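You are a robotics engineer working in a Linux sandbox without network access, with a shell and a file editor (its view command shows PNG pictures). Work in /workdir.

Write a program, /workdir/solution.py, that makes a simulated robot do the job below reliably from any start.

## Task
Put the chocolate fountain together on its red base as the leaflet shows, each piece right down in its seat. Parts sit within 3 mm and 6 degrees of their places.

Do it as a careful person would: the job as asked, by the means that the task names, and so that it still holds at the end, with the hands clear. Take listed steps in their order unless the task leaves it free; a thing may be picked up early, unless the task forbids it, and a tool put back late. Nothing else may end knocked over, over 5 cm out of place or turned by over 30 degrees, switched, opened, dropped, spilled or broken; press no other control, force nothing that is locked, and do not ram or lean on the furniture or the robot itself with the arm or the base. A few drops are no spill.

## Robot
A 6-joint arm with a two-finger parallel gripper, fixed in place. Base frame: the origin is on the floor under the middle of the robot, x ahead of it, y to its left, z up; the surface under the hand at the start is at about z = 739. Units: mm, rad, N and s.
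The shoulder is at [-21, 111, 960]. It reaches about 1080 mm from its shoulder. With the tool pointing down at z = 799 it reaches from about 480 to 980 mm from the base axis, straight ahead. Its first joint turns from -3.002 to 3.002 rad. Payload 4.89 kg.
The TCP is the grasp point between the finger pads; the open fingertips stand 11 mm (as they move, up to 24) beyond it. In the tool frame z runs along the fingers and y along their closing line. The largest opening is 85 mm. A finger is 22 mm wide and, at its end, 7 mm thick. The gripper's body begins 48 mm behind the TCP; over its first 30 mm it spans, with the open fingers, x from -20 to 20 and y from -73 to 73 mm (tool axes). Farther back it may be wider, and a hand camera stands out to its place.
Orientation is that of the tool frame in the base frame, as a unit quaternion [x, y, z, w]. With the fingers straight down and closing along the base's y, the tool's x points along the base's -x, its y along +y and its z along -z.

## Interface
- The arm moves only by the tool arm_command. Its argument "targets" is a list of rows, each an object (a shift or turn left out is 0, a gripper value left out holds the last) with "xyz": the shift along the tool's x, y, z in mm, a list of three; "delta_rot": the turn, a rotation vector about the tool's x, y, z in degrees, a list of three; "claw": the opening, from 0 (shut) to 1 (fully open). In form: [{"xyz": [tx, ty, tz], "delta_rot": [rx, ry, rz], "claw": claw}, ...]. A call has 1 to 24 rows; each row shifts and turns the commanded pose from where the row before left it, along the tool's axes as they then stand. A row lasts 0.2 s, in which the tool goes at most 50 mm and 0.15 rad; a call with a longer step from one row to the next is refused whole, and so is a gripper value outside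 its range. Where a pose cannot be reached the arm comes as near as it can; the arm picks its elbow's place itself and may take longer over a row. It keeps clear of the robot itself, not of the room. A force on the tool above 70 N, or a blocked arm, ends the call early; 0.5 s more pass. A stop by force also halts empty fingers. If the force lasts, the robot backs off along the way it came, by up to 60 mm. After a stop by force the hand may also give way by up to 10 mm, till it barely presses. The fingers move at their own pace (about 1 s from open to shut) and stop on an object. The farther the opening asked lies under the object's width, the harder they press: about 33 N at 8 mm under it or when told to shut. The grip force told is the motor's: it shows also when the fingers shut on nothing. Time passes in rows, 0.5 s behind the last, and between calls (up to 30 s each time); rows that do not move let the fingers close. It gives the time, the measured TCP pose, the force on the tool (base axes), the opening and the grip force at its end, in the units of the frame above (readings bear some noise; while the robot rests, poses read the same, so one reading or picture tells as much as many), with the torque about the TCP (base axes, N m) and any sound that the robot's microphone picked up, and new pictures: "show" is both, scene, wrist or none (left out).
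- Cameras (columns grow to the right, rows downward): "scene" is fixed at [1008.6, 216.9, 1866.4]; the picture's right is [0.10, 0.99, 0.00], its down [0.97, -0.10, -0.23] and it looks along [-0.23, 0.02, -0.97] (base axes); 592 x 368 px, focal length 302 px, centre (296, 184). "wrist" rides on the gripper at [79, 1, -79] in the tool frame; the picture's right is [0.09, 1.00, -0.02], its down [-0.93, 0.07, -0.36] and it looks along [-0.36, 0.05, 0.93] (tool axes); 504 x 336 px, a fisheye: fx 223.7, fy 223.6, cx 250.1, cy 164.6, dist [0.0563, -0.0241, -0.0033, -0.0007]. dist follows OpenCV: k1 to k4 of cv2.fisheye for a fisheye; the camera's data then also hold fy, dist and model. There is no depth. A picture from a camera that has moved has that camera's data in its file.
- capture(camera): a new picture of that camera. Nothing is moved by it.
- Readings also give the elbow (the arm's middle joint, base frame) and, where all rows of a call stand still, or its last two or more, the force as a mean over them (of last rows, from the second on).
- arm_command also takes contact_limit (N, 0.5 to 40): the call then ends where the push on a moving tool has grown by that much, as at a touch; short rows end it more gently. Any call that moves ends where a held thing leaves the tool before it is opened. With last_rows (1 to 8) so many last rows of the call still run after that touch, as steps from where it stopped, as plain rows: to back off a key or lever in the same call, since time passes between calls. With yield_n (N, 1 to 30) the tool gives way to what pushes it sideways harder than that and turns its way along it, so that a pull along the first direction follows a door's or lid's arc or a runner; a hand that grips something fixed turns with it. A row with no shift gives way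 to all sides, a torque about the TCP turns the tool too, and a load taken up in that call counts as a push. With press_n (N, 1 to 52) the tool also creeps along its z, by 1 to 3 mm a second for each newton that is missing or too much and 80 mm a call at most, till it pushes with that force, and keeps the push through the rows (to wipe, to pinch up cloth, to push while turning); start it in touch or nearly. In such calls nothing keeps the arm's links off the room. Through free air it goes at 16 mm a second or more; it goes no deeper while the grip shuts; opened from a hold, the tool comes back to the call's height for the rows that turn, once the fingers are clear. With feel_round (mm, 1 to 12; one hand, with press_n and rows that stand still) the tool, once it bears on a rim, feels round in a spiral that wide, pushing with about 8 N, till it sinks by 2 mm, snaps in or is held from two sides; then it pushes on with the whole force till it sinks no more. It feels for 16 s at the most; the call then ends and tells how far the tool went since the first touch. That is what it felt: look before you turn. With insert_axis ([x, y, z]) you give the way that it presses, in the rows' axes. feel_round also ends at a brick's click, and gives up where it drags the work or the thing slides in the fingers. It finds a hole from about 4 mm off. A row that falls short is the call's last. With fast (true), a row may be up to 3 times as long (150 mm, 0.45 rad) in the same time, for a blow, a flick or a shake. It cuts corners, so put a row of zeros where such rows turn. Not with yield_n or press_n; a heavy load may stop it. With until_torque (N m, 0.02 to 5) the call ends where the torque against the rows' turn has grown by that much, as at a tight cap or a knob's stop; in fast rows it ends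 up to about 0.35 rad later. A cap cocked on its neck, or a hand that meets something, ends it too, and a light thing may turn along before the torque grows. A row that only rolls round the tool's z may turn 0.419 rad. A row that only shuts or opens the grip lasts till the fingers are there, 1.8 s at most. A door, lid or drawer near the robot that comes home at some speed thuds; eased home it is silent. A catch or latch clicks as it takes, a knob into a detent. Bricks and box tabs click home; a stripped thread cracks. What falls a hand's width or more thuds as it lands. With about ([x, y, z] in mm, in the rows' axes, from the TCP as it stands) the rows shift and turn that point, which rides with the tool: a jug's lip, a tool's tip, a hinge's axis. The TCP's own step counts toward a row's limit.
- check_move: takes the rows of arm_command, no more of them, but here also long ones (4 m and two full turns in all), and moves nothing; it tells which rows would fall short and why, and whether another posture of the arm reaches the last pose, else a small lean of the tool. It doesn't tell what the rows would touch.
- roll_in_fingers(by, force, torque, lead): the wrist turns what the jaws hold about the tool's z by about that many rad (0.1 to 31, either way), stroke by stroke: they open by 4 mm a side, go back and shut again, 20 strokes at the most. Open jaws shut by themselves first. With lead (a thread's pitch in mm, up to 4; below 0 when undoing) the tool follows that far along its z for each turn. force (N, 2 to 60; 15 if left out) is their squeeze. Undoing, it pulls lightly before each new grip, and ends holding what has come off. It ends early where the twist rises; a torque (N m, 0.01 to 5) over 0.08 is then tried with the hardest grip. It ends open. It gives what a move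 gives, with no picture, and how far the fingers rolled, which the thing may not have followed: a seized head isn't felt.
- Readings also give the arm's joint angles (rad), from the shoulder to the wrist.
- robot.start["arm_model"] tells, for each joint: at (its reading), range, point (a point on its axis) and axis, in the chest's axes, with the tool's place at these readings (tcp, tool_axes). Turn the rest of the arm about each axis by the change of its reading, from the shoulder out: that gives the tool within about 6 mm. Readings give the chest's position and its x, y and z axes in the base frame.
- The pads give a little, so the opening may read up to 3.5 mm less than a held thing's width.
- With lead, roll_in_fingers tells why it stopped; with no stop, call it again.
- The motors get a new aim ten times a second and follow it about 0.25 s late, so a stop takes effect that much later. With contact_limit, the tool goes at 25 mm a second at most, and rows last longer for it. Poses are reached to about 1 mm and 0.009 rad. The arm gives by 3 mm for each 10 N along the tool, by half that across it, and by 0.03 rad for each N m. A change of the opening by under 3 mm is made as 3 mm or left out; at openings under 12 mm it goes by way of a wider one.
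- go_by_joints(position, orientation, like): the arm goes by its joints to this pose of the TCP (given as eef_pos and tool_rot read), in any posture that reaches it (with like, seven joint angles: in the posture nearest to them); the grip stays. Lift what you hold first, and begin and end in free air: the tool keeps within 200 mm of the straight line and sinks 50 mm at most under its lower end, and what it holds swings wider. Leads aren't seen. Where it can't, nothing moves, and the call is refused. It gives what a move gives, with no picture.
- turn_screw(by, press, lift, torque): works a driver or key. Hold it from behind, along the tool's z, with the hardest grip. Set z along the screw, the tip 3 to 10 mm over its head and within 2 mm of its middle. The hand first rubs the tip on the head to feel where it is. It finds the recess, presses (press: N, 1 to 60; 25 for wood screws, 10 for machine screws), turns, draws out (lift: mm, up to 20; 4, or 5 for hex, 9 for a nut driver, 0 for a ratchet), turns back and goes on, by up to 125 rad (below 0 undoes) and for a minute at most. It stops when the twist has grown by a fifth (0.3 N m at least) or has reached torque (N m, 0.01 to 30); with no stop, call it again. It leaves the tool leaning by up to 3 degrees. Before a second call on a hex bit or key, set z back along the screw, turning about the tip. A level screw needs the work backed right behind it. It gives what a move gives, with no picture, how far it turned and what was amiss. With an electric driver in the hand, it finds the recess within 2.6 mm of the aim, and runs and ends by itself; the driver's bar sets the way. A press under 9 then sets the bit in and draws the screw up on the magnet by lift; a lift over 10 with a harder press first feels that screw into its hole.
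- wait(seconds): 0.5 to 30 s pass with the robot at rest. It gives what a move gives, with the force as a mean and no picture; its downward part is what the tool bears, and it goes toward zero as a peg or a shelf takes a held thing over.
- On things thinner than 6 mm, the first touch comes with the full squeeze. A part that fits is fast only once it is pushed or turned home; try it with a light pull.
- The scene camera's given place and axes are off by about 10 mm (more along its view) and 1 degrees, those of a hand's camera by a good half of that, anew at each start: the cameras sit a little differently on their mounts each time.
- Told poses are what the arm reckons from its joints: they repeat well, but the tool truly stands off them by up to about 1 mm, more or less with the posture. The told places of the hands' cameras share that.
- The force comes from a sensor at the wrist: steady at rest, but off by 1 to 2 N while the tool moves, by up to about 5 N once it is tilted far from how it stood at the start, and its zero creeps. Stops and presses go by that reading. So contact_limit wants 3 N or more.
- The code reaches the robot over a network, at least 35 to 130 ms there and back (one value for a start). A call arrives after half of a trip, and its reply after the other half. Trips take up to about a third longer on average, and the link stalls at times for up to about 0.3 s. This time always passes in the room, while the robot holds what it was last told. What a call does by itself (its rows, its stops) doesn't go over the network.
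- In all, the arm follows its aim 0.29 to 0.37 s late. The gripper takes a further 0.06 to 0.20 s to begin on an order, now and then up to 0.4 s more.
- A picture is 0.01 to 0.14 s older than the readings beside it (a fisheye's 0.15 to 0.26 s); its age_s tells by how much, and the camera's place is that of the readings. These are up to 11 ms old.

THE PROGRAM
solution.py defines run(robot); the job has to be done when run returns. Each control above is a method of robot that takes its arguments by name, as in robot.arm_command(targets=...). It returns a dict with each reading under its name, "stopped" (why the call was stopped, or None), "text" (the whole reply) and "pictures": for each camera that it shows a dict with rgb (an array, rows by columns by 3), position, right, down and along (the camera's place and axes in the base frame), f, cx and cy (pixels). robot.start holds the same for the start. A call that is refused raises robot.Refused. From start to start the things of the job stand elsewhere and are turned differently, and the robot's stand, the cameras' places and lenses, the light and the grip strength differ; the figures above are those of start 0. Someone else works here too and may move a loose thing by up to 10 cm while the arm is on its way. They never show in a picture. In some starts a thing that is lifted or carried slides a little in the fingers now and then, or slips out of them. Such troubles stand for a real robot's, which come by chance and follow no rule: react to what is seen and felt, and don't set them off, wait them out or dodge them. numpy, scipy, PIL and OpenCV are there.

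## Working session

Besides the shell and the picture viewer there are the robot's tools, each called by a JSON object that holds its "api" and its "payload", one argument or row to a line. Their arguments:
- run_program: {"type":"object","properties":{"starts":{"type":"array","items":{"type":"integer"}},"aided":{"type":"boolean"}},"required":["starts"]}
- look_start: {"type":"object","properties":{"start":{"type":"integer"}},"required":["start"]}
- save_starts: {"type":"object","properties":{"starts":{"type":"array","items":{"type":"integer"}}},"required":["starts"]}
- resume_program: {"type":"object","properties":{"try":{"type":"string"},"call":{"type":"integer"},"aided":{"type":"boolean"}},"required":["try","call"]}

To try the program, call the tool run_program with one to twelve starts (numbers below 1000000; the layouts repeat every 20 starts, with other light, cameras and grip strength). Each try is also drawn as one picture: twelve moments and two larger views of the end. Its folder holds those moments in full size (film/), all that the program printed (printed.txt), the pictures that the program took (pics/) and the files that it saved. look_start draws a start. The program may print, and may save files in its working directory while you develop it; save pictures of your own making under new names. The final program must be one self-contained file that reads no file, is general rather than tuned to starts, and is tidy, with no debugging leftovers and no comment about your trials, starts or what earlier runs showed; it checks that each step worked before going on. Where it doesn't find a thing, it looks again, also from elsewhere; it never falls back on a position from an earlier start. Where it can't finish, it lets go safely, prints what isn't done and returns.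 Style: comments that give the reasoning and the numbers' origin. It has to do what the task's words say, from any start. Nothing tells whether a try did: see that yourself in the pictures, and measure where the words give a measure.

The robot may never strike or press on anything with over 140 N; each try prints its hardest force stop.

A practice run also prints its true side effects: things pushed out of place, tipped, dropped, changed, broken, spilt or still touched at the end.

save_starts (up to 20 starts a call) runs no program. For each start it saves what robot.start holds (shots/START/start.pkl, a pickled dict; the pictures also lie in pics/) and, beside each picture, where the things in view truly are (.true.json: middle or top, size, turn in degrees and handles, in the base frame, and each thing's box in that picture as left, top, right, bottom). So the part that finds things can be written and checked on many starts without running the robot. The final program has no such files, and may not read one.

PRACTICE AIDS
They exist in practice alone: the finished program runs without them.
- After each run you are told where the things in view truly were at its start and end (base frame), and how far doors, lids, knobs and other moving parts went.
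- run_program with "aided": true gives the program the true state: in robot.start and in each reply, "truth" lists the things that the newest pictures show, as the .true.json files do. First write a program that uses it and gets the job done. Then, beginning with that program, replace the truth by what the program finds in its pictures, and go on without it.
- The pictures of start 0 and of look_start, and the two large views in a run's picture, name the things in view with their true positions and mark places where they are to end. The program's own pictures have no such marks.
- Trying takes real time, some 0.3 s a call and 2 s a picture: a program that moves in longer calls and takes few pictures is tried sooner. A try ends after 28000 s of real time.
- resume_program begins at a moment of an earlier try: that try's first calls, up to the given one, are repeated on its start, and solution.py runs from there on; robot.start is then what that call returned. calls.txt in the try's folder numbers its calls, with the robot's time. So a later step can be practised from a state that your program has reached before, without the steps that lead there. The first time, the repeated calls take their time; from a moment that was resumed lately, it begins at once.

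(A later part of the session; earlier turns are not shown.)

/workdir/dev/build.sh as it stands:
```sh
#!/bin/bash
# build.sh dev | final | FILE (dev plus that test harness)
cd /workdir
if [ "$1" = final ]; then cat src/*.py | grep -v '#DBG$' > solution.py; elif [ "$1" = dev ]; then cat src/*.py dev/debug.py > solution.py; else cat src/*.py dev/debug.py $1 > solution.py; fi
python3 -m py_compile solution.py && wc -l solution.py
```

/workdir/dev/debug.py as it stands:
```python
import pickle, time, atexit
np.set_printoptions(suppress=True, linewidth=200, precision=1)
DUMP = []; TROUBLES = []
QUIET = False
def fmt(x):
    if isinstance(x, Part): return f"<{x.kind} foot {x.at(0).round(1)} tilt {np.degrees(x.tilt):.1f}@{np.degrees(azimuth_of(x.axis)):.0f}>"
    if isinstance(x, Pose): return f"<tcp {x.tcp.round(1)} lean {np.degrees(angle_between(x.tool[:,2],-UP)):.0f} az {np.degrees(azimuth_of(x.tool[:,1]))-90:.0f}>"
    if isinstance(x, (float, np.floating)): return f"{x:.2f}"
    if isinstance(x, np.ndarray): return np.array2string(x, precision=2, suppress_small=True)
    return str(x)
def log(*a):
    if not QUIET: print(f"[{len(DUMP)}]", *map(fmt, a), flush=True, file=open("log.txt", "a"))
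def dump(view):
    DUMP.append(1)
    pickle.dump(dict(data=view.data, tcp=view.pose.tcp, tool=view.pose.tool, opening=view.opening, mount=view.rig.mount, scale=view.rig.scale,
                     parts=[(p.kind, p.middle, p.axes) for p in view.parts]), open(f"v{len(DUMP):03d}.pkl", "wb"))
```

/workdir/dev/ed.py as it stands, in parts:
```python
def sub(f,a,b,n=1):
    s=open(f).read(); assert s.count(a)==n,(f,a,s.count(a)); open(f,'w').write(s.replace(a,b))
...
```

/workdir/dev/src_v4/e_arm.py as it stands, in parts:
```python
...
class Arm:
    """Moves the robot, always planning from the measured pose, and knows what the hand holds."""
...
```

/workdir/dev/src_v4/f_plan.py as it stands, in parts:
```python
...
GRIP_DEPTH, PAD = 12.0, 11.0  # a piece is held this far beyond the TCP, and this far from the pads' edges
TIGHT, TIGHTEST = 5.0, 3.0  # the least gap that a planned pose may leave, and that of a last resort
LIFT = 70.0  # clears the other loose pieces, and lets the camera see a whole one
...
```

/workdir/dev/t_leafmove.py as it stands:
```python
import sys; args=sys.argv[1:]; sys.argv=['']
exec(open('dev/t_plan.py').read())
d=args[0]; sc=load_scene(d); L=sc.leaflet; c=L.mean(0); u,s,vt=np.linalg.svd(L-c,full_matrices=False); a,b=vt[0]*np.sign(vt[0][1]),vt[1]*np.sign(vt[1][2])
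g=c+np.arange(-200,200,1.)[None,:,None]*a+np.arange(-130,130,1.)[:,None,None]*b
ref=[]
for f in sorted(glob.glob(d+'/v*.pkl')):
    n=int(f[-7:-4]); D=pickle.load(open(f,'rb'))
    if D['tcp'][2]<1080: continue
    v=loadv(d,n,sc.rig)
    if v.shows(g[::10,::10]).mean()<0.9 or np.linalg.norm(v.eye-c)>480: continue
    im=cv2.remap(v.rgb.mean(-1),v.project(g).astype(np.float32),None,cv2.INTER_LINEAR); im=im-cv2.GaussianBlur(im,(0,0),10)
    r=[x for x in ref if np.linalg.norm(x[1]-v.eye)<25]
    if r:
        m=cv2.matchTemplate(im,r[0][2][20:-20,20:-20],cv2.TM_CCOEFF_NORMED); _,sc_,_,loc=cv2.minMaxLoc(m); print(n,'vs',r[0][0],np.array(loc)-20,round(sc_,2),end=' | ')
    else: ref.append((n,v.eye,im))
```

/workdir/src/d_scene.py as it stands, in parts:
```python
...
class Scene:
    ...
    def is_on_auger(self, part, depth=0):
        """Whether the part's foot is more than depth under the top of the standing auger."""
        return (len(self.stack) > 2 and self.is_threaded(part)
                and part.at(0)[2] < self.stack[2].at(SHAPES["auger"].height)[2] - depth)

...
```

```bash
cd /workdir; cat dev/inject.py; cat dev/sum.sh; cat dev/ed.py; ls runs | tail -30; free -m; nproc
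```

```text
# dev only: let each piece fall once, at a random point of its carry
_follow, _bring = Arm.follow, Job.bring_over
INJ = dict(left=None, done=set(), rng=None)
def follow(self, poses, **limits):
    if INJ['left'] is not None and self.held:
        n = INJ['left']
        if n < len(poses):
            INJ['left'] = None
            _follow(self, poses[:n])
            log("INJECT", self.load)
            self.reading = self.robot.arm_command(targets=[{"claw": (self.opening + 5) / 85}])
            self.reading = self.robot.wait(seconds=1.0)
            self.set_opening(0)
            return _follow(self, poses[n:], **limits)
        INJ['left'] -= len(poses)
    return _follow(self, poses, **limits)
def bring(self):
    if INJ['rng'] is None: INJ['rng'] = np.random.default_rng(int(abs(self.scene.rig.mount[3]) * 1e6))
    k = len(self.scene.stack)
    if k not in INJ['done'] and k > 1:
        INJ['done'].add(k); INJ['left'] = int(INJ['rng'].uniform(0, 50))
    try: _bring(self)
    finally: INJ['left'] = None
Arm.follow, Job.bring_over = follow, bring
#!/bin/bash
# short digest of runs
for d in "$@"; do echo "== $d"; python3 - $d <<'P'
import sys,re
L=open(sys.argv[1]+'/log.txt').read().splitlines(); out=[]; cur=''
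num=lambda s:[float(x) for x in re.findall(r'-?\d+\.?\d*',s)]
for l in L:
    n=l[1:l.index(']')]; t=l[l.index(']')+1:].strip()
    if t.startswith('pick'): cur=f"[{n}] {t[6:9]} gap{num(t)[-1]:.0f} lean{num(t)[-3]:.0f}"; push=0
    elif t.startswith('stage'):
        v=num(t)
        if v[-1]>4 and 'True' in t and not push: cur+=f' drag{v[-1]:.0f}'; push=1
        if 'False' in t: cur+=f' ({v[-4]:.1f},{v[-3]:.1f})@{v[-2]:.1f}'
    elif t.startswith('firm'): cur+=' '+t
    elif t.startswith('held'):
        v=num(t)
        if v[0]<0.5 or max(map(abs,v[1:4]))>1.8 or max(map(abs,v[4:7]))>2.5: cur+=f' [{n} held {v[0]} d{v[1]:.1f},{v[2]:.1f},{v[3]:.1f} r{v[5]:.0f}]'
    elif t.startswith('SEATED'): v=num(t); print(cur,f'=> {v[3]:.1f},{v[4]:.1f},{v[5]:.1f} tilt {v[6]:.1f}'); cur=''
    elif t.startswith('TROUBLE') or t.startswith('put down'): print(cur,f'[{n}]',t[:90]); cur=''
    elif t.startswith('track') and num(t)[-2]<0.35: print(f'[{n}]',t[:90])
print(cur)
P
done
def sub(f,a,b,n=1):
    s=open(f).read(); assert s.count(a)==n,(f,a,s.count(a)); open(f,'w').write(s.replace(a,b))
def between(f,a,b,new):
    s=open(f).read(); i=s.index(a); j=s.index(b,i) if b else len(s); open(f,'w').write(s[:i]+new+s[j:])
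A,B,C,D,E,F,G=['src/'+n+'.py' for n in 'a_base b_shapes c_vision d_scene e_arm f_plan g_job'.split()]
020_start49
020_start55
020_start57
020_start59
021_start60
021_start61
021_start62
021_start64
021_start68
021_start70
022_start71
022_start72
022_start73
022_start74
022_start75
022_start76
022_start77
022_start78
022_start80
022_start84
022_start88
022_start90
023_start81
023_start82
023_start83
023_start85
023_start86
023_start87
023_start89
023_start93
               total        used        free      shared  buff/cache   available
Mem:            3984         303        3741          13         126        3681
Swap:              0           0           0
2
```

```bash
cd /workdir && grep -l "pushed" runs/*/log.txt 2>/dev/null | head; grep -h " pushed\| firm" runs/*/log.txt 2>/dev/null | head -30; du -sh runs; df -h . | tail -1
```

```text
runs/020_start46/log.txt
runs/020_start55/log.txt
runs/020_start57/log.txt
[46]  firm -4.35
[122]  firm 0.59
[34]  firm 1.43
[32]  firm 3.27
[46]  firm 1.17
[46]  firm -0.64
[59]  pushed [ 0.39  0.36 -3.63] 30.40
[91]  pushed [ 0.99 -1.12 49.76] -0.20
[110]  pushed [ 1.28  0.86 51.18] 2.50
[129]  pushed [ 0.32  0.09 51.41] 1.70
[24]  firm 0.24
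[83]  firm 2.64
[98]  pushed [-0.71  1.07 -2.17] 42.70
[70]  firm -1.42
[86]  firm 0.03
[22]  firm 0.55
6.6G	runs
/dev/vda        252G  8.1G   74G  10% /
```

```bash
cd /workdir && dev/sum.sh runs/021* runs/022_start7[24567] runs/022_start8[08] runs/022_start90 2>/dev/null | grep -E "^==|drag" | cut -c1-150
```

```text
== runs/021_start60
== runs/021_start61
[76] col gap60 lean42 drag15 (0.1,0.3)@-0.7 => 1.7,0.4,-1.5 tilt 2.5
[138] col gap60 lean51 drag20 (-0.1,0.3)@-0.5 => -1.0,0.2,-0.2 tilt 1.0
== runs/021_start62
[58] col gap36 lean28 drag18 (0.2,0.7)@-0.7 [69 held 0.0 d0.0,0.0,0.0 r-0] [69] TROUBLE the column piece has turned in the fingers
[94] col gap30 lean40 drag21 [103 held 0.23 d-0.1,-0.0,-0.1 r-0] [103] TROUBLE the column piece has turned in the fingers
[140] col gap20 lean42 drag25 [149 held 0.07 d0.2,0.1,0.0 r0] [149] TROUBLE the column piece has turned in the fingers
== runs/021_start64
[84] col gap42 lean43 drag10 (0.3,-0.1)@-0.5 => -0.1,0.2,-0.8 tilt 1.5
[154] col gap16 lean47 [159 held 0.73 d-10.7,-1.6,10.0 r-1] drag10 (0.0,-0.6)@-0.4 => 0.8,0.2,-0.5 tilt 1.4
[277] col gap34 lean34 drag8 (-0.1,0.6)@0.1 => -0.5,0.9,0.2 tilt 0.3
== runs/021_start68
== runs/021_start70
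== runs/022_start72
[38] col gap17 lean42 drag9 (-0.1,0.2)@-0.5 => -0.2,0.4,-0.7 tilt 1.3
[66] col gap22 lean34 drag17 (-0.0,0.0)@-0.6 => -0.2,-0.4,-0.4 tilt 0.8
[108] col gap35 lean42 drag9 (0.0,0.4)@-0.0 => 0.3,0.1,-0.1 tilt 1.3
== runs/022_start74
[36] col gap32 lean43 drag14 (-0.0,0.1)@-0.1 => 0.2,0.9,-0.5 tilt 0.6
[64] col gap39 lean42 drag14 (-0.1,-0.2)@0.1 => -0.6,-0.1,0.1 tilt 0.6
[92] col gap35 lean43 drag16 (0.0,0.1)@0.2 => -0.2,-0.1,0.2 tilt 0.7
== runs/022_start75
[24] aug gap36 lean42 [29 held 0.57 d-9.8,-0.7,-6.0 r-4] drag6 [33 held 0.61 d-0.8,0.4,-6.3 r2] => 1.4,0.9,-0.2 tilt 2.3
[36] col gap35 lean45 drag10 (0.2,-0.2)@-0.1 => -0.6,-0.7,-0.3 tilt 1.3
[64] col gap26 lean33 drag12 [73 held 0.69 d-0.8,-0.3,3.5 r3] (-0.1,-0.3)@-1.4 => -0.1,0.2,0.8 tilt 0.8
[105] col gap33 lean39 drag15 (-0.2,-0.0)@-0.2 => -1.2,-0.3,0.2 tilt 1.3
== runs/022_start76
[36] col gap54 lean42 drag17 (0.0,-0.0)@-0.3 => 0.6,-0.0,-0.4 tilt 1.0
[64] col gap32 lean34 drag16 (-0.0,-0.1)@-0.6 => -1.2,-0.1,-0.2 tilt 0.9
[92] col gap32 lean42 drag12 (0.2,-0.3)@-0.2 => -0.0,-0.0,-0.1 tilt 0.8
== runs/022_start77
[36] col gap34 lean42 drag15 (0.5,-0.3)@-0.6 => 0.6,-0.0,-0.9 tilt 1.7
[64] col gap51 lean42 drag13 (0.4,0.0)@-0.2 => -0.7,-0.2,-0.1 tilt 1.1
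[101] col gap51 lean43 drag19 (-0.1,0.1)@-0.0 => -0.0,0.2,-0.2 tilt 1.3
== runs/022_start80
[54] col gap32 lean40 drag19 (0.3,0.1)@-0.6 => 1.8,-0.1,-1.1 tilt 2.1
[82] col gap31 lean41 drag10 (0.5,0.5)@-0.6 => 0.2,-0.0,-0.5 tilt 1.3
[110] col gap34 lean41 drag12 (-0.5,-0.6)@0.4 => 0.5,0.0,0.3 tilt 0.2
== runs/022_start88
[58] col gap20 lean49 drag11 [68 held 0.66 d-1.4,0.2,0.1 r-3] (0.1,0.3)@-0.5 [69 held 0.68 d1.6,-0.4,-0.7 r3] => -0.6,-0.1,-0.5 tilt 1.6
[86] col gap21 lean42 drag20 (-0.6,0.1)@-1.7 => 0.5,0.1,-0.6 tilt 1.4
[114] col gap42 lean41 drag14 (0.1,0.1)@0.1 => 0.7,0.4,-0.3 tilt 1.4
== runs/022_start90
[36] col gap33 lean42 drag9 (0.1,-0.1)@-0.6 => -0.2,-0.3,-0.6 tilt 1.3
[64] col gap28 lean42 drag10 (-0.2,-0.1)@0.0 => -0.6,-0.3,0.0 tilt 0.5
[92] col gap36 lean40 drag19 (-0.3,-0.0)@-0.6 => 0.3,0.3,-0.1 tilt 0.8
```

```bash
cd /workdir && cp -r src dev/src_v5 && python3 - <<'P'
exec(open('dev/ed.py').read())
sub(F,"TIGHT, TIGHTEST = 5.0, 3.0","TIGHT, TIGHTEST = 5.0, 0.5")
P
cat > dev/tight.py <<'P'

# dev only: a column that drags on the auger counts as stuck
_creep = Arm.creep
def creep(self, goal, step=5.0, force=5.0):
    if self.held and self.held.kind == "column piece" and self.scene.is_on_auger(self.load, -30) and step > 2 and len(self.scene.stack) != 5:
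        force = min(force, 6)
    return _creep(self, goal, step, force)
Arm.creep = creep
P
dev/build.sh dev/tight.py && sed -n 1,40p dev/t_17.py
```

```text
1615 solution.py
import sys; runs=sys.argv[1:]; sys.argv=['']
exec(open('dev/t_plan.py').read())
for d in runs:
    sc=load_scene(d); arm=Arm(Fake(pickle.load(open(d+'/start.pkl','rb'))),sc); pl=Planner(arm,sc)
    part=[p for p in sc.loose if p.kind=='medium tier'][0]; ob=sc.obstacles(sc.stack); grip=GRIPS[part.kind]
    print(d,fmt(part),sc.leaflet.mean(0))
    for lean in range(20,76,4):
        row=[]
        for a in range(-60,61,6):
            tool=swing(UP,part.axis)@leaning(azimuth_of(part.middle-SHOULDER)+rad(a),rad(lean))
            ae=min((grip.shallowest-grip.lowest+1)/max(abs(tool[:,0]@part.axis),0.1),16)
            p=Pose(part.at(grip.shallowest)-tool@(PAD-ae,0,GRIP_DEPTH+PAD),tool)
            row.append(min(arm.clearance(p.shifted(s),56,ob) for s in pl.way_up(part)[:int(os.environ.get('N',3))]))
        print(lean,' '.join('%3.0f'%g for g in row))
```

{"api": "run_program", "payload": {
  "starts": [91,92,94,95,96,97,98,99]
}}

```text
start 91: the program ran to its end; ended at 771 s after 521 calls; force stops 0; side effects: none; picture: runs/024_start91/film.png
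truly, at the start (base frame, mm): fountain motor base middle [869.0, -63.0, 792.0], turned 86.0 degrees; fountain basin middle [700.0, -365.0, 770.0], turned -163.0 degrees; fountain auger middle [679.0, -65.0, 835.0], turned -19.0 degrees; column piece middle [848.0, -235.0, 772.0], turned -114.0 degrees; large fountain tier middle [776.0, 176.0, 769.0], turned 116.0 degrees; column piece middle [1020.0, 311.0, 760.0], turned -11.0 degrees; medium fountain tier middle [971.0, 129.0, 769.0], turned -102.0 degrees; column piece middle [882.0, -287.0, 772.0], turned -146.0 degrees; small fountain tier middle [691.0, -183.0, 769.0], turned -159.0 degrees; fountain crown middle [922.0, -402.0, 754.0], turned 132.0 degrees; chocolate fountain leaflet middle [579.0, 232.0, 872.0], turned 77.0 degrees; teal t-shirt middle [484.0, -258.0, 772.0], its own corners (two of the hem, then the upper outer ends) [[460.0, -243.0, 773.0], [474.0, -291.0, 740.0], [520.0, -203.0, 740.0], [513.0, -377.0, 740.0]], the middle of its top edge [528.0, -289.0, 741.0], 18% lying open; teal parts board middle [804.0, -79.0, 752.0], turned 81.0 degrees
truly, at the end (base frame, mm): fountain motor base middle [869.0, -63.0, 792.0], turned 86.0 degrees; fountain basin middle [869.0, -63.0, 827.0], turned -88.0 degrees; large fountain tier middle [869.0, -63.0, 869.0], turned 41.0 degrees; medium fountain tier middle [869.0, -64.0, 921.0], turned -97.0 degrees; column piece middle [868.0, -64.0, 951.0], turned -173.0 degrees; small fountain tier middle [868.0, -64.0, 973.0], turned 97.0 degrees; fountain crown middle [869.0, -64.0, 997.0], turned 158.0 degrees; teal parts board middle [804.0, -79.0, 752.0], turned 81.0 degrees; chocolate fountain leaflet middle [579.0, 232.0, 872.0], turned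 77.0 degrees
Trouble: the crown does not lie as it was seen before.
The fountain is put together; each piece was felt and seen to sit in its seat.

start 92: the program ran to its end; ended at 830 s after 546 calls; force stops 0; side effects: none; picture: runs/024_start92/film.png
truly, at the start (base frame, mm): fountain motor base middle [636.0, 428.0, 803.0], turned 56.0 degrees; fountain basin middle [631.0, 37.0, 780.0], turned -142.0 degrees; fountain auger middle [509.0, 334.0, 847.0], turned -86.0 degrees; column piece middle [688.0, 258.0, 782.0], turned -73.0 degrees; large fountain tier middle [502.0, 575.0, 779.0], turned -163.0 degrees; column piece middle [633.0, 819.0, 782.0], turned 132.0 degrees; medium fountain tier middle [655.0, 655.0, 779.0], turned -11.0 degrees; column piece middle [749.0, 127.0, 782.0], turned 31.0 degrees; small fountain tier middle [616.0, 210.0, 779.0], turned -151.0 degrees; fountain crown middle [853.0, 49.0, 764.0], turned 21.0 degrees; teal parts board middle [603.0, 373.0, 761.0], turned 103.0 degrees; teal t-shirt middle [394.0, 72.0, 781.0], its own corners (two of the hem, then the upper outer ends) [[366.0, 75.0, 781.0], [398.0, 37.0, 749.0], [402.0, 137.0, 749.0], [470.0, -24.0, 749.0]], the middle of its top edge [447.0, 63.0, 749.0], 18% lying open
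truly, at the end (base frame, mm): fountain motor base middle [636.0, 428.0, 803.0], turned 56.0 degrees; fountain basin middle [637.0, 428.0, 839.0], turned -70.0 degrees; large fountain tier middle [637.0, 428.0, 882.0], turned -73.0 degrees; medium fountain tier middle [636.0, 428.0, 937.0], turned 66.0 degrees; column piece middle [636.0, 428.0, 968.0], turned 10.0 degrees; small fountain tier middle [637.0, 428.0, 991.0], turned 145.0 degrees; fountain crown middle [636.0, 427.0, 1016.0], turned 66.0 degrees; teal parts board middle [603.0, 373.0, 761.0], turned 103.0 degrees; chocolate fountain leaflet middle [252.0, 635.0, 881.0], turned 102.0 degrees; teal t-shirt middle [394.0, 72.0, 781.0], its own corners (two of the hem, then the upper outer ends) [[366.0, 75.0, 781.0], [398.0, 37.0, 749.0], [402.0, 137.0, 749.0], [470.0, -24.0, 749.0]], the middle of its top edge [447.0, 63.0, 749.0], 18% lying open
Trouble: the medium tier slipped out of the fingers.
Trouble: the small tier slipped out of the fingers.
The fountain is put together; each piece was felt and seen to sit in its seat.

start 94: the program ran to its end; ended at 746 s after 491 calls; force stops 0; side effects: none; picture: runs/024_start94/film.png
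truly, at the start (base frame, mm): fountain motor base middle [650.0, -34.0, 795.0], turned 79.0 degrees; fountain basin middle [551.0, -326.0, 773.0], turned -103.0 degrees; fountain auger middle [531.0, -6.0, 837.0], turned 120.0 degrees; column piece middle [676.0, -177.0, 775.0], turned -157.0 degrees; large fountain tier middle [613.0, 287.0, 772.0], turned -122.0 degrees; column piece middle [726.0, 348.0, 775.0], turned 148.0 degrees; medium fountain tier middle [847.0, 111.0, 761.0], turned -10.0 degrees; column piece middle [710.0, -337.0, 775.0], turned -108.0 degrees; small fountain tier middle [516.0, -173.0, 772.0], turned -73.0 degrees; fountain crown middle [737.0, -433.0, 758.0], turned -123.0 degrees; chocolate fountain leaflet middle [408.0, 249.0, 876.0], turned 81.0 degrees
truly, at the end (base frame, mm): fountain motor base middle [650.0, -34.0, 795.0], turned 79.0 degrees; fountain basin middle [650.0, -34.0, 830.0], turned 7.0 degrees; large fountain tier middle [649.0, -34.0, 871.0], turned 147.0 degrees; medium fountain tier middle [649.0, -34.0, 922.0], turned 39.0 degrees; column piece middle [649.0, -34.0, 951.0], turned -128.0 degrees; small fountain tier middle [649.0, -34.0, 973.0], turned 169.0 degrees; fountain crown middle [649.0, -34.0, 997.0], turned -78.0 degrees; teal parts board middle [633.0, -32.0, 756.0], turned 82.0 degrees; chocolate fountain leaflet middle [408.0, 249.0, 876.0], turned 81.0 degrees; teal t-shirt middle [347.0, -221.0, 776.0], its own corners (two of the hem, then the upper outer ends) [[322.0, -207.0, 777.0], [338.0, -254.0, 744.0], [379.0, -163.0, 744.0], [382.0, -338.0, 744.0]], the middle of its top edge [393.0, -248.0, 745.0], 18% lying open
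Trouble: the column piece does not lie as it was seen before.
The fountain is put together; each piece was felt and seen to sit in its seat.

start 95: the program ran to its end; ended at 682 s after 453 calls; force stops 0; side effects: none; picture: runs/024_start95/film.png
truly, at the start (base frame, mm): fountain motor base middle [811.0, 173.0, 790.0], turned 81.0 degrees; fountain basin middle [753.0, -234.0, 767.0], turned 82.0 degrees; fountain auger middle [660.0, 119.0, 834.0], turned 8.0 degrees; column piece middle [830.0, 28.0, 769.0], turned 108.0 degrees; large fountain tier middle [629.0, 416.0, 766.0], turned 124.0 degrees; column piece middle [737.0, 527.0, 769.0], turned -37.0 degrees; medium fountain tier middle [826.0, 440.0, 766.0], turned -137.0 degrees; column piece middle [894.0, -50.0, 769.0], turned -142.0 degrees; small fountain tier middle [667.0, -40.0, 766.0], turned -176.0 degrees; fountain crown middle [902.0, -296.0, 763.0], turned -92.0 degrees; chocolate fountain leaflet middle [437.0, 324.0, 868.0], turned 96.0 degrees; teal parts board middle [754.0, 114.0, 749.0], turned 96.0 degrees
truly, at the end (base frame, mm): fountain motor base middle [811.0, 172.0, 790.0], turned 81.0 degrees; fountain basin middle [811.0, 172.0, 826.0], turned 108.0 degrees; large fountain tier middle [811.0, 172.0, 869.0], turned 40.0 degrees; medium fountain tier middle [810.0, 172.0, 922.0], turned -141.0 degrees; column piece middle [810.0, 172.0, 953.0], turned -171.0 degrees; small fountain tier middle [811.0, 172.0, 976.0], turned -69.0 degrees; fountain crown middle [810.0, 172.0, 1001.0], turned -46.0 degrees; teal parts board middle [754.0, 114.0, 749.0], turned 96.0 degrees; chocolate fountain leaflet middle [437.0, 324.0, 868.0], turned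 96.0 degrees
The fountain is put together; each piece was felt and seen to sit in its seat.

start 96: the program ran to its end; ended at 871 s after 566 calls; force stops 0; side effects: none; picture: runs/024_start96/film.png
truly, at the start (base frame, mm): fountain motor base middle [713.0, 115.0, 793.0], turned 179.0 degrees; fountain basin middle [609.0, -348.0, 772.0], turned -164.0 degrees; fountain auger middle [536.0, 30.0, 835.0], turned -166.0 degrees; column piece middle [708.0, -117.0, 774.0], turned -19.0 degrees; large fountain tier middle [610.0, 423.0, 771.0], turned 156.0 degrees; column piece middle [785.0, 477.0, 762.0], turned -20.0 degrees; medium fountain tier middle [846.0, 307.0, 760.0], turned -85.0 degrees; column piece middle [759.0, -157.0, 774.0], turned 144.0 degrees; small fountain tier middle [587.0, -189.0, 771.0], turned 156.0 degrees; fountain crown middle [794.0, -346.0, 757.0], turned 165.0 degrees; chocolate fountain leaflet middle [392.0, 370.0, 875.0], turned 90.0 degrees; teal parts board middle [649.0, 29.0, 755.0], turned 88.0 degrees
truly, at the end (base frame, mm): fountain motor base middle [712.0, 115.0, 793.0], turned 179.0 degrees; fountain basin middle [711.0, 115.0, 828.0], turned -108.0 degrees; large fountain tier middle [711.0, 115.0, 869.0], turned 83.0 degrees; column piece middle [712.0, 115.0, 949.0], turned 24.0 degrees; medium fountain tier middle [711.0, 115.0, 920.0], turned -37.0 degrees; small fountain tier middle [711.0, 115.0, 971.0], turned 144.0 degrees; fountain crown middle [711.0, 114.0, 994.0], turned -149.0 degrees; teal parts board middle [649.0, 29.0, 755.0], turned 88.0 degrees; chocolate fountain leaflet middle [392.0, 370.0, 875.0], turned 90.0 degrees
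Trouble: the column piece slipped out of the fingers.
Trouble: the small tier does not lie as it was seen before.
The fountain is put together; each piece was felt and seen to sit in its seat.

start 97: the program ran to its end; ended at 742 s after 485 calls; force stops 0; side effects: none; picture: runs/024_start97/film.png
truly, at the start (base frame, mm): fountain motor base middle [815.0, 235.0, 799.0], turned -49.0 degrees; fountain basin middle [744.0, -73.0, 776.0], turned -23.0 degrees; fountain auger middle [650.0, 218.0, 843.0], turned 132.0 degrees; column piece middle [812.0, 86.0, 778.0], turned 175.0 degrees; large fountain tier middle [629.0, 553.0, 775.0], turned 117.0 degrees; column piece middle [763.0, 570.0, 778.0], turned 77.0 degrees; medium fountain tier middle [866.0, 663.0, 770.0], turned 87.0 degrees; column piece middle [903.0, -49.0, 778.0], turned -146.0 degrees; small fountain tier middle [656.0, 74.0, 775.0], turned -145.0 degrees; fountain crown middle [962.0, -200.0, 761.0], turned 70.0 degrees; teal t-shirt middle [495.0, -4.0, 778.0], its own corners (two of the hem, then the upper outer ends) [[468.0, 4.0, 778.0], [494.0, -38.0, 746.0], [513.0, 60.0, 746.0], [556.0, -110.0, 746.0]], the middle of its top edge [546.0, -20.0, 746.0], 18% lying open; teal parts board middle [746.0, 213.0, 758.0], turned 96.0 degrees
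truly, at the end (base frame, mm): fountain motor base middle [815.0, 235.0, 799.0], turned -49.0 degrees; fountain basin middle [816.0, 235.0, 835.0], turned 14.0 degrees; large fountain tier middle [815.0, 235.0, 878.0], turned 29.0 degrees; medium fountain tier middle [815.0, 235.0, 931.0], turned -60.0 degrees; column piece middle [815.0, 235.0, 962.0], turned -142.0 degrees; small fountain tier middle [816.0, 235.0, 985.0], turned 90.0 degrees; fountain crown middle [816.0, 234.0, 1010.0], turned 99.0 degrees; teal parts board middle [746.0, 213.0, 758.0], turned 96.0 degrees; teal t-shirt middle [495.0, -4.0, 778.0], its own corners (two of the hem, then the upper outer ends) [[468.0, 4.0, 778.0], [494.0, -38.0, 746.0], [513.0, 60.0, 746.0], [556.0, -110.0, 746.0]], the middle of its top edge [546.0, -20.0, 746.0], 18% lying open; chocolate fountain leaflet middle [442.0, 547.0, 878.0], turned 99.0 degrees
The fountain is put together; each piece was felt and seen to sit in its seat.

start 98: the program ran to its end; ended at 690 s after 455 calls; force stops 0; side effects: none; picture: runs/024_start98/film.png
truly, at the start (base frame, mm): fountain motor base middle [661.0, 344.0, 785.0], turned 156.0 degrees; fountain basin middle [633.0, 23.0, 762.0], turned -84.0 degrees; fountain auger middle [512.0, 320.0, 828.0], turned 82.0 degrees; column piece middle [740.0, 173.0, 764.0], turned -161.0 degrees; large fountain tier middle [468.0, 634.0, 761.0], turned 12.0 degrees; column piece middle [628.0, 757.0, 764.0], turned 83.0 degrees; medium fountain tier middle [688.0, 549.0, 761.0], turned -110.0 degrees; column piece middle [786.0, 74.0, 764.0], turned -85.0 degrees; small fountain tier middle [559.0, 184.0, 761.0], turned 178.0 degrees; fountain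 crown middle [872.0, -65.0, 747.0], turned -105.0 degrees; teal t-shirt middle [400.0, 56.0, 764.0], its own corners (two of the hem, then the upper outer ends) [[372.0, 59.0, 765.0], [404.0, 22.0, 732.0], [408.0, 121.0, 732.0], [476.0, -40.0, 732.0]], the middle of its top edge [453.0, 47.0, 733.0], 18% lying open; teal parts board middle [607.0, 328.0, 744.0], turned 104.0 degrees; chocolate fountain leaflet middle [267.0, 558.0, 864.0], turned 102.0 degrees
truly, at the end (base frame, mm): fountain motor base middle [661.0, 343.0, 785.0], turned 156.0 degrees; fountain basin middle [661.0, 343.0, 821.0], turned -14.0 degrees; large fountain tier middle [661.0, 342.0, 863.0], turned -63.0 degrees; medium fountain tier middle [661.0, 343.0, 915.0], turned -63.0 degrees; column piece middle [661.0, 343.0, 946.0], turned -18.0 degrees; small fountain tier middle [661.0, 343.0, 969.0], turned 66.0 degrees; fountain crown middle [661.0, 343.0, 993.0], turned -58.0 degrees; teal parts board middle [607.0, 328.0, 744.0], turned 104.0 degrees; chocolate fountain leaflet middle [267.0, 558.0, 864.0], turned 102.0 degrees; teal t-shirt middle [400.0, 56.0, 764.0], its own corners (two of the hem, then the upper outer ends) [[372.0, 59.0, 765.0], [404.0, 22.0, 732.0], [408.0, 121.0, 732.0], [476.0, -40.0, 732.0]], the middle of its top edge [453.0, 47.0, 733.0], 18% lying open
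The fountain is put together; each piece was felt and seen to sit in its seat.

start 99: the program ran to its end; ended at 673 s after 456 calls; force stops 0; side effects: none; picture: runs/024_start99/film.png
truly, at the start (base frame, mm): fountain motor base middle [735.0, 129.0, 790.0], turned 107.0 degrees; fountain basin middle [638.0, -167.0, 769.0], turned 41.0 degrees; fountain auger middle [570.0, 102.0, 832.0], turned 159.0 degrees; column piece middle [740.0, -72.0, 771.0], turned 89.0 degrees; large fountain tier middle [581.0, 334.0, 768.0], turned -95.0 degrees; column piece middle [803.0, 577.0, 759.0], turned 169.0 degrees; medium fountain tier middle [782.0, 303.0, 768.0], turned 68.0 degrees; column piece middle [872.0, -143.0, 759.0], turned -157.0 degrees; small fountain tier middle [582.0, -28.0, 768.0], turned 116.0 degrees; fountain crown middle [872.0, -13.0, 754.0], turned 67.0 degrees; chocolate fountain leaflet middle [380.0, 472.0, 872.0], turned 92.0 degrees; teal parts board middle [677.0, 115.0, 752.0], turned 91.0 degrees; teal t-shirt middle [417.0, -85.0, 772.0], its own corners (two of the hem, then the upper outer ends) [[390.0, -75.0, 773.0], [414.0, -119.0, 740.0], [439.0, -22.0, 740.0], [472.0, -194.0, 740.0]], the middle of its top edge [467.0, -104.0, 741.0], 18% lying open
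truly, at the end (base frame, mm): fountain motor base middle [735.0, 129.0, 790.0], turned 107.0 degrees; fountain basin middle [735.0, 129.0, 824.0], turned 37.0 degrees; large fountain tier middle [734.0, 129.0, 864.0], turned -162.0 degrees; medium fountain tier middle [735.0, 129.0, 915.0], turned 115.0 degrees; column piece middle [735.0, 129.0, 944.0], turned -122.0 degrees; small fountain tier middle [735.0, 130.0, 965.0], turned -5.0 degrees; fountain crown middle [736.0, 129.0, 988.0], turned 48.0 degrees; teal parts board middle [677.0, 115.0, 752.0], turned 91.0 degrees; teal t-shirt middle [417.0, -85.0, 772.0], its own corners (two of the hem, then the upper outer ends) [[390.0, -75.0, 773.0], [414.0, -119.0, 740.0], [439.0, -22.0, 740.0], [472.0, -194.0, 740.0]], the middle of its top edge [467.0, -104.0, 741.0], 18% lying open; chocolate fountain leaflet middle [380.0, 472.0, 872.0], turned 92.0 degrees
The fountain is put together; each piece was felt and seen to sit in its seat.
```

```bash
cd /workdir; dev/sum.sh runs/024* | cut -c1-200; grep -h " pushed" runs/024*/log.txt
```

```text
== runs/024_start91
[12] bas gap42 lean26 (0.6,0.7)@0.5 => 0.3,0.6,0.7 tilt 0.1
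[24] col gap9 lean39 [29] put down <tcp [888.7 256.4 797.3] lean 42 az 90> <column piece foot [888.6 276.2 751.3] ti
[33] aug gap46 lean42 (0.3,0.1)@-1.2 => -1.5,0.1,0.1 tilt 0.6
[45] col gap26 lean41 drag18 (-0.6,0.2)@-0.3 => -0.1,0.0,-0.6 tilt 0.1
[59] lar gap36 lean42 (-0.1,0.3)@0.7 => -0.3,0.1,0.7 tilt 0.3
[73] col gap8 lean34 drag12 (-0.3,-0.1)@-0.7 => 0.0,0.1,-0.2 tilt 0.6
[87] med gap33 lean41 (-1.0,-0.7)@0.6 => -0.4,-0.7,0.5 tilt 0.8
[101] col gap40 lean43 drag18 (-0.5,0.1)@-1.0 => 0.6,-0.0,-0.1 tilt 0.4
[115] sma gap33 lean42 (-0.5,-0.0)@0.3 => -0.2,-0.2,0.8 tilt 0.5
[129] cro gap45 lean39 [131] TROUBLE the crown does not lie as it was seen before
[140] cro gap44 lean42 (0.2,-0.1)@-0.6 => -0.3,0.0,-0.3 tilt 0.5

== runs/024_start92
[12] bas gap33 lean26 (-0.3,-0.1)@0.8 => -0.4,0.1,1.0 tilt 0.1
[24] aug gap50 lean42 (0.2,-0.4)@-0.4 => -1.3,-0.9,0.3 tilt 0.3
[38] col gap18 lean41 drag11 (0.2,0.1)@-0.8 => 0.2,0.3,-0.6 tilt 0.6
[52] lar gap57 lean42 (0.5,0.7)@0.7 => 0.7,0.5,0.5 tilt 0.2
[66] col gap23 lean34 drag16 (-0.2,-0.6)@0.0 => -0.2,-0.3,-0.1 tilt 0.4
[80] med gap42 lean42 [84] TROUBLE the medium tier slipped out of the fingers
[93] med gap36 lean26 (-0.0,0.5)@0.7 => -0.1,0.0,0.5 tilt 0.1
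[107] col gap37 lean42 drag18 (-0.2,-0.0)@-0.3 => -0.7,-0.7,-0.3 tilt 0.6
[121] sma gap38 lean42 [125] TROUBLE the small tier slipped out of the fingers
[134] sma gap60 lean41 (0.1,-0.7)@1.0 => -0.1,-0.2,1.0 tilt 0.4
[148] cro gap60 lean39 [153 held 0.74 d5.1,-0.1,5.2 r-0] (-0.9,0.2)@0.3 => -0.1,-0.2,-0.3 tilt 0.5

== runs/024_start94
[12] bas gap30 lean26 (1.0,0.1)@0.5 => 0.6,0.1,0.7 tilt 0.2
[24] aug gap26 lean13 (-0.5,0.3)@-0.6 => -1.9,-0.2,0.7 tilt 0.8
[36] col gap34 lean45 [38] TROUBLE the column piece does not lie as it was seen before
[47] col gap27 lean43 drag14 (-0.3,-0.4)@-0.1 => -1.2,-0.2,-0.3 tilt 0.7
[61] lar gap60 lean42 (0.2,-0.1)@0.5 => -0.1,-0.1,0.5 tilt 0.6
[75] col gap39 lean41 drag8 (0.2,0.5)@-0.2 => 0.3,0.2,-0.2 tilt 0.7
[89] med gap34 lean42 (0.0,0.1)@0.6 => -0.2,-0.1,0.2 tilt 0.1
[103] col gap36 lean41 drag16 (0.1,-0.1)@-0.0 => 0.2,0.1,-0.1 tilt 0.4
[117] sma gap19 lean42 (1.0,-0.7)@1.0 => 0.5,-0.3,0.8 tilt 1.0
[131] cro gap34 lean38 (-1.1,-0.1)@-0.1 => -1.6,-0.1,0.0 tilt 1.0

== runs/024_start95
[12] bas gap37 lean25 (0.1,-0.1)@0.5 => -0.1,-0.5,0.7 tilt 0.1
[24] aug gap40 lean42 (0.4,0.4)@-0.7 => -1.4,-0.1,-0.0 tilt 0.5
[36] col gap39 lean43 drag10 (0.6,-0.1)@-0.6 => 1.1,-0.3,-1.0 tilt 1.9
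[50] lar gap47 lean42 (0.1,0.6)@0.6 => 0.2,0.1,0.8 tilt 0.2
[64] col gap26 lean33 drag12 (-0.2,0.5)@0.2 => -0.1,0.5,-0.2 tilt 1.1
[78] med gap44 lean42 (0.2,0.3)@0.2 => -0.1,0.4,0.4 tilt 0.3
[92] col gap41 lean42 drag18 (-0.3,-0.1)@-0.2 => 0.3,0.1,-0.1 tilt 1.6
[106] sma gap42 lean41 (0.5,-0.6)@0.9 => 0.2,-0.2,1.0 tilt 0.4
[120] cro gap50 lean40 (0.5,-0.2)@-0.1 => 0.3,-0.1,-0.7 tilt 1.1

== runs/024_start96
[12] bas gap35 lean26 (-0.2,0.2)@0.7 => -0.3,0.3,0.6 tilt 0.1
[24] aug gap33 lean42 (-0.3,0.1)@-0.8 => -0.6,0.0,-1.0 tilt 0.7
[36] col gap52 lean42 [41] TROUBLE the column piece slipped out of the fingers
[50] col gap17 lean43 drag18 (0.4,0.3)@5.3 firm -0.71 [61 held 0.7 d1.0,0.5,-2.6 r-3] => -2.4,-0.1,0.2 tilt 2.3
[64] lar gap35 lean42 (0.2,-0.4)@1.1 => -0.5,-0.6,0.8 tilt 1.7
[78] col gap34 lean43 drag17 (-0.0,0.7)@0.1 => -1.0,0.2,0.2 tilt 0.2
[92] med gap30 lean34 (-0.0,0.3)@0.6 => -0.3,0.2,0.7 tilt 0.1
[106] col gap48 lean14 [111] put down <tcp [734.7 378.6 782.9] lean 15 az 60> <column piece foot [722.  357.8 771.5] ti
[115] col gap24 lean29 drag18 (0.8,0.2)@-0.6 => 1.2,-0.1,0.2 tilt 0.4
[129] sma gap37 lean43 [131] TROUBLE the small tier does not lie as it was seen before
[140] sma gap32 lean42 (-0.7,0.3)@0.6 => -0.3,0.0,0.4 tilt 0.4
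[152] cro gap50 lean39 (-0.7,-0.6)@0.0 => 0.0,-0.3,-0.1 tilt 0.1

== runs/024_start97
[12] bas gap37 lean25 (-0.1,-0.3)@0.7 => -0.2,-0.1,0.9 tilt 0.2
[24] aug gap60 lean42 (0.4,-0.1)@-0.9 => -0.7,0.0,-1.0 tilt 0.8
[36] col gap36 lean40 drag17 (0.2,-0.1)@-0.3 => -0.1,0.3,-0.7 tilt 0.9
[50] lar gap56 lean42 (-0.1,0.6)@0.5 => -0.0,0.1,0.6 tilt 0.4
[64] col gap51 lean42 drag14 (0.0,-0.2)@-0.1 => -0.4,0.0,-0.2 tilt 1.0
[78] med gap1 lean42 [83] put down <tcp [745.3 470.5 803.1] lean 50 az -60> <medium tier foot [754.9 455.  757.4] ti
[87] med gap30 lean42 (0.3,-0.2)@0.9 => 0.1,-0.2,0.5 tilt 0.1
[101] col gap32 lean42 drag20 (-0.7,-0.3)@-0.0 => 0.1,0.1,0.0 tilt 0.6
[115] sma gap26 lean42 (0.6,-0.6)@0.6 => 0.2,-0.1,0.8 tilt 0.4
[129] cro gap60 lean40 (-0.7,-0.5)@-0.3 => -0.4,-0.5,-0.1 tilt 1.1

== runs/024_start98
[12] bas gap30 lean26 (-0.6,-0.1)@-0.1 => -0.4,-0.4,-0.0 tilt 0.0
[24] aug gap46 lean42 (-0.1,0.9)@-0.7 => -1.0,0.5,-0.7 tilt 0.6
[36] col gap29 lean41 drag17 (0.3,-0.2)@-0.1 => -0.3,-0.5,-0.3 tilt 1.0
[50] lar gap52 lean42 (-0.2,-0.3)@0.6 => 0.1,-0.1,0.4 tilt 0.2
[64] col gap27 lean34 drag13 (-0.9,0.4)@-0.1 => -0.7,0.4,-0.1 tilt 0.9
[78] med gap44 lean42 (0.8,0.3)@0.5 => 0.6,-0.2,0.4 tilt 0.2
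[92] col gap38 lean43 drag17 (-0.4,-0.2)@-0.1 => 0.1,0.1,-0.1 tilt 0.7
[106] sma gap30 lean42 (-0.3,0.4)@0.8 => 0.0,0.2,0.9 tilt 0.5
[120] cro gap60 lean40 (-0.6,-0.8)@-0.4 => -0.5,-0.2,-0.6 tilt 0.9

== runs/024_start99
[12] bas gap32 lean25 (-0.1,-0.1)@0.2 => -0.0,-0.1,0.2 tilt 0.0
[24] aug gap60 lean42 (0.7,0.3)@-0.4 => -0.7,0.1,0.1 tilt 0.6
[36] col gap60 lean40 drag20 (-0.4,0.2)@-0.2 => -0.8,0.1,-0.6 tilt 1.6
[50] lar gap39 lean42 (-0.9,-0.1)@0.8 => -0.7,-0.4,0.7 tilt 0.4
[64] col gap59 lean42 (1.2,-0.4)@94.1 drag19 (0.1,0.2)@-0.1 => 0.5,0.1,-0.3 tilt 1.4
[79] med gap38 lean42 (1.0,0.5)@0.2 => 0.9,0.3,0.5 tilt 0.5
[93] col gap33 lean39 drag10 (-0.1,-0.0)@-0.0 => 0.1,0.2,-0.4 tilt 1.4
[107] sma gap33 lean42 (-0.0,0.1)@0.8 => -0.3,-0.0,1.1 tilt 0.7
[121] cro gap31 lean41 (0.3,0.6)@-0.1 => 0.6,-0.1,-0.4 tilt 1.3
```

View /workdir/runs/024_start97/film.png

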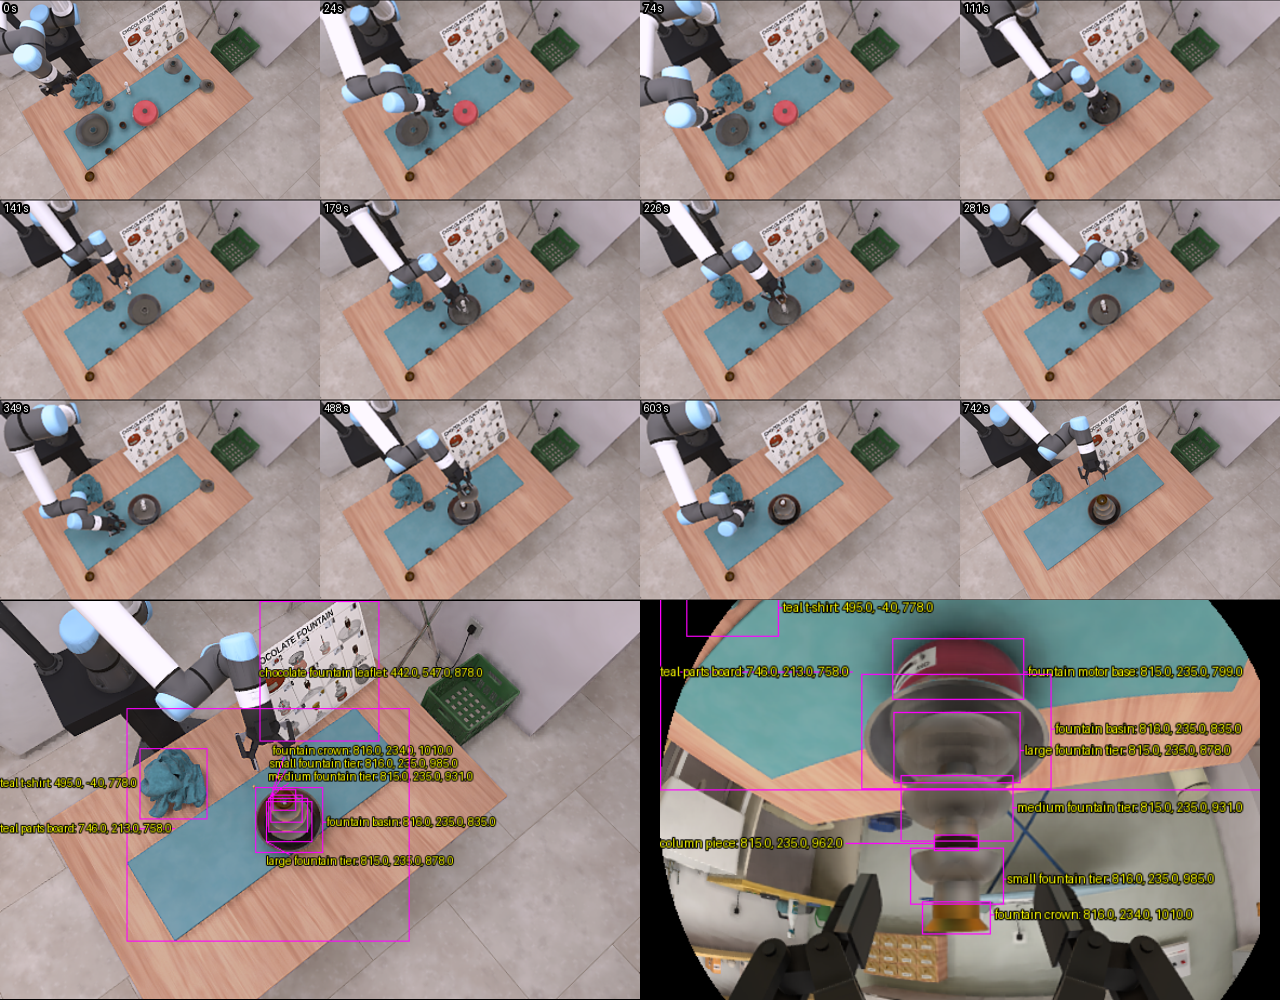

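```bash
cd /workdir && awk -F'[][]' '$2>=36 && $2<=49' runs/024_start99/log.txt | cut -c1-210; echo; awk -F'[][]' '$2>=68 && $2<=78' runs/024_start99/log.txt | cut -c1-210; python3 dev/t_leafmove.py runs/024_start97 | tail -20
```

```text
[36] pick <column piece foot [803.1 574.3 740. ] tilt 2.6@67> <tcp [796.3 572.8 777.9] lean 40 az 23> gap 60
[37]   seen <column piece foot [803.5 575.4 739.6] tilt 0.1@124> 0.87
[38]   seen <column piece foot [803.2 575.5 739.6] tilt 0.4@17> 0.87
[39]   seen <column piece foot [803.1 575.5 739.7] tilt 0.4@14> 0.87
[40]   held 0.82 d [-0.07  0.05 -0.05] rot [-0.02  0.01  0.02] <column piece foot [803.1 575.5 739.7] tilt 0.5@11> w 36.10 F [-1.8, -1.0, -0.18]
[41]   held 0.78 d [0.17 0.12 0.25] rot [-0.02 -0.06  0.02] <column piece foot [802.9 575.6 809.6] tilt 0.4@6> w 36.10 F [-2.25, -1.21, -1.73]
[42]   held 0.78 d [-0.05  0.08  0.06] rot [-0.   -0.03  0.  ] <column piece foot [ 735.2  128.6 1017.3] tilt 0.6@114> w 36.10 F [-2.18, -0.82, -2.01]
[42]   fountain basin 0.54 [0.57 0.01 0.  ]
[42]   seen <basin foot [734.6 128.3 806.5] tilt 0.1@161> 0.55
[42]  stage 173.75 nudge [0. 0. 0.] 25 arrived True off [ -0.65  -0.3  174.18] push 0.70
[43]   held 0.78 d [-0.12 -0.04 -0.04] rot [ 0.   -0.01 -0.  ] <column piece foot [734.1 128.  997.9] tilt 0.3@-7> w 36.10 F [-1.37, -1.59, -1.45]
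[43]  stage 158.75 nudge [0. 0. 0.] 25 arrived True off [  0.99   0.72 158.48] push 0.90
[44]   held 0.80 d [-0.07 -0.12 -0.03] rot [ 0.02  0.   -0.01] <column piece foot [735.5 128.9 982. ] tilt 0.6@-116> w 36.10 F [-2.12, -1.99, -1.06]
[44]  stage 31.00 nudge [0. 0. 0.] 25 arrived True off [-0.3  -0.48 30.56] push 19.50
[45]   held 0.75 d [-0.14 -0.1  -0.06] rot [ 0.03  0.   -0.02] <column piece foot [734.2 127.8 854.1] tilt 0.3@28> w 36.10 F [0.32, 0.41, 17.07]
[45]  stage 14.00 nudge [0. 0. 0.] 25 arrived True off [ 0.06 -0.19 14.28] push 19.60
[46]   held 0.68 d [0.06 0.28 0.12] rot [-0.03 -0.01  0.02] <column piece foot [734.6 128.4 837.5] tilt 0.4@142> w 36.10 F [-0.78, -1.03, 17.24]
[46]   stopped: row 16: the force on the tool changed b <tcp [726.7 127.  860.4] lean 41 az 10> short [ 0.18 -0.26 -4.81] F [-1.7, -1.6, 1.9]
[46]  stage -5 nudge [0. 0. 0.] 25.50 arrived False off [-0.44  0.19 -0.25] push 4.00
[47]   held 0.71 d [ 0.22 -0.01  0.14] rot [ 0.01 -0.04 -0.  ] <column piece foot [733.6 128.5 823. ] tilt 0.9@6> w 36.10 F [0.76, -1.8, 1.9]
[49]   released <column piece foot [733.6 128.5 823. ] tilt 0.9@6> -> 0.76 <column piece foot [733.2 128.3 822.9] tilt 1.6@11>
[49] SEATED? column piece [-1.37 -0.04 -0.55] [-0.81  0.07 -0.56] 1.61 t 250.20

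[68]   held 0.81 d [-0.1   0.01 -0.05] rot [-0.02  0.02  0.02] <column piece foot [739.3 -72.8 750.9] tilt 0.4@59> w 36.10 F [-1.86, 0.18, 1.09]
[69]   held 0.79 d [-0.05  0.   -0.01] rot [-0.03 -0.    0.03] <column piece foot [740.  -73.4 820.9] tilt 0.7@24> w 36.10 F [-1.28, 0.0, -0.5]
[70]   held 0.80 d [-0.07  0.02  0.09] rot [-0.01 -0.04  0.01] <column piece foot [ 733.5  126.5 1018. ] tilt 0.3@-152> w 36.10 F [-1.65, -2.13, -1.85]
[70]   fountain basin 0.78 [-0.04 -0.02  0.  ]
[70]   seen <large tier foot [733.7 128.1 847.2] tilt 0.4@173> 0.70
[70]  stage 123.66 nudge [0. 0. 0.] 25 arrived True off [ -0.7    0.82 123.07] push 0.70
[71]   held 0.81 d [ 0.03 -0.06  0.16] rot [-0.01 -0.05  0.01] <column piece foot [733.  128.8 996.7] tilt 0.3@-16> w 36.10 F [-1.41, -2.11, -1.28]
[71]  stage 108.66 nudge [0. 0. 0.] 25 arrived True off [  0.1   -0.69 109.42] push 0.60
[72]   held 0.81 d [-0.01  0.23  0.15] rot [-0.02 -0.04  0.02] <column piece foot [733.7 127.7 982.9] tilt 0.4@-150> w 36.10 F [-1.67, -1.98, -1.33]
[72]   stopped: row 9: the force on the tool changed by <tcp [ 726.2  125.5 1005.7] lean 43 az 10> short [ -0.65   0.67 -62.96] F [-1.3, -1.6, -2.6]
[72]  stage 31.00 nudge [0. 0. 0.] 25 arrived False off [ 1.17 -0.44 94.09] push -0.70
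[73]   held 0.81 d [-0.08 -0.2   0.05] rot [ 0.01 -0.03 -0.01] <column piece foot [733.7 127.3 968.5] tilt 0.4@-140> w 36.10 F [-1.27, -1.86, -2.49]
[73]  stage 31.00 nudge [1.5 0.  0. ] 25 arrived True off [ 1.58 -0.16 40.73] push 19.30
[74]   held 0.76 d [-0.13 -0.24 -0.16] rot [ 0.01  0.04 -0.01] <column piece foot [735.1 127.7 914.5] tilt 1.1@176> w 36.10 F [-2.09, -1.07, 17.37]
[74]  stage 14.00 nudge [0. 0. 0.] 25 arrived True off [-0.73  0.18 14.68] push 19.40
[75]   held 0.63 d [-0.04  0.    0.  ] rot [-0.03  0.01  0.02] <column piece foot [734.5 128.  887.9] tilt 0.2@-100> w 36.10 F [-2.11, -0.85, 17.86]
[75]   stopped: row 17: the force on the tool changed b <tcp [727.2 126.6 911.5] lean 42 az 10> short [-0.35 -0.04 -5.01] F [-0.5, -0.5, 0.9]
[75]  stage -5 nudge [0. 0. 0.] 25.80 arrived False off [ 0.06  0.17 -0.05] push 2.80
[76]   held 0.80 d [-0.1   0.06 -0.02] rot [-0.01  0.01  0.01] <column piece foot [735.2 128.4 873.7] tilt 0.6@-17> w 36.10 F [0.01, -1.06, 0.16]
[78]   released <column piece foot [735.2 128.4 873.7] tilt 0.6@-17> -> 0.82 <column piece foot [733.6 128.2 873.3] tilt 1.4@7>
[78] SEATED? column piece [ 0.06  0.07 -0.28] [ 0.54  0.13 -0.28] 1.38 t 389.90
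78 vs 36 [0 0] 0.98 | 144 vs 36 [  7 -12] 0.65 | 
```

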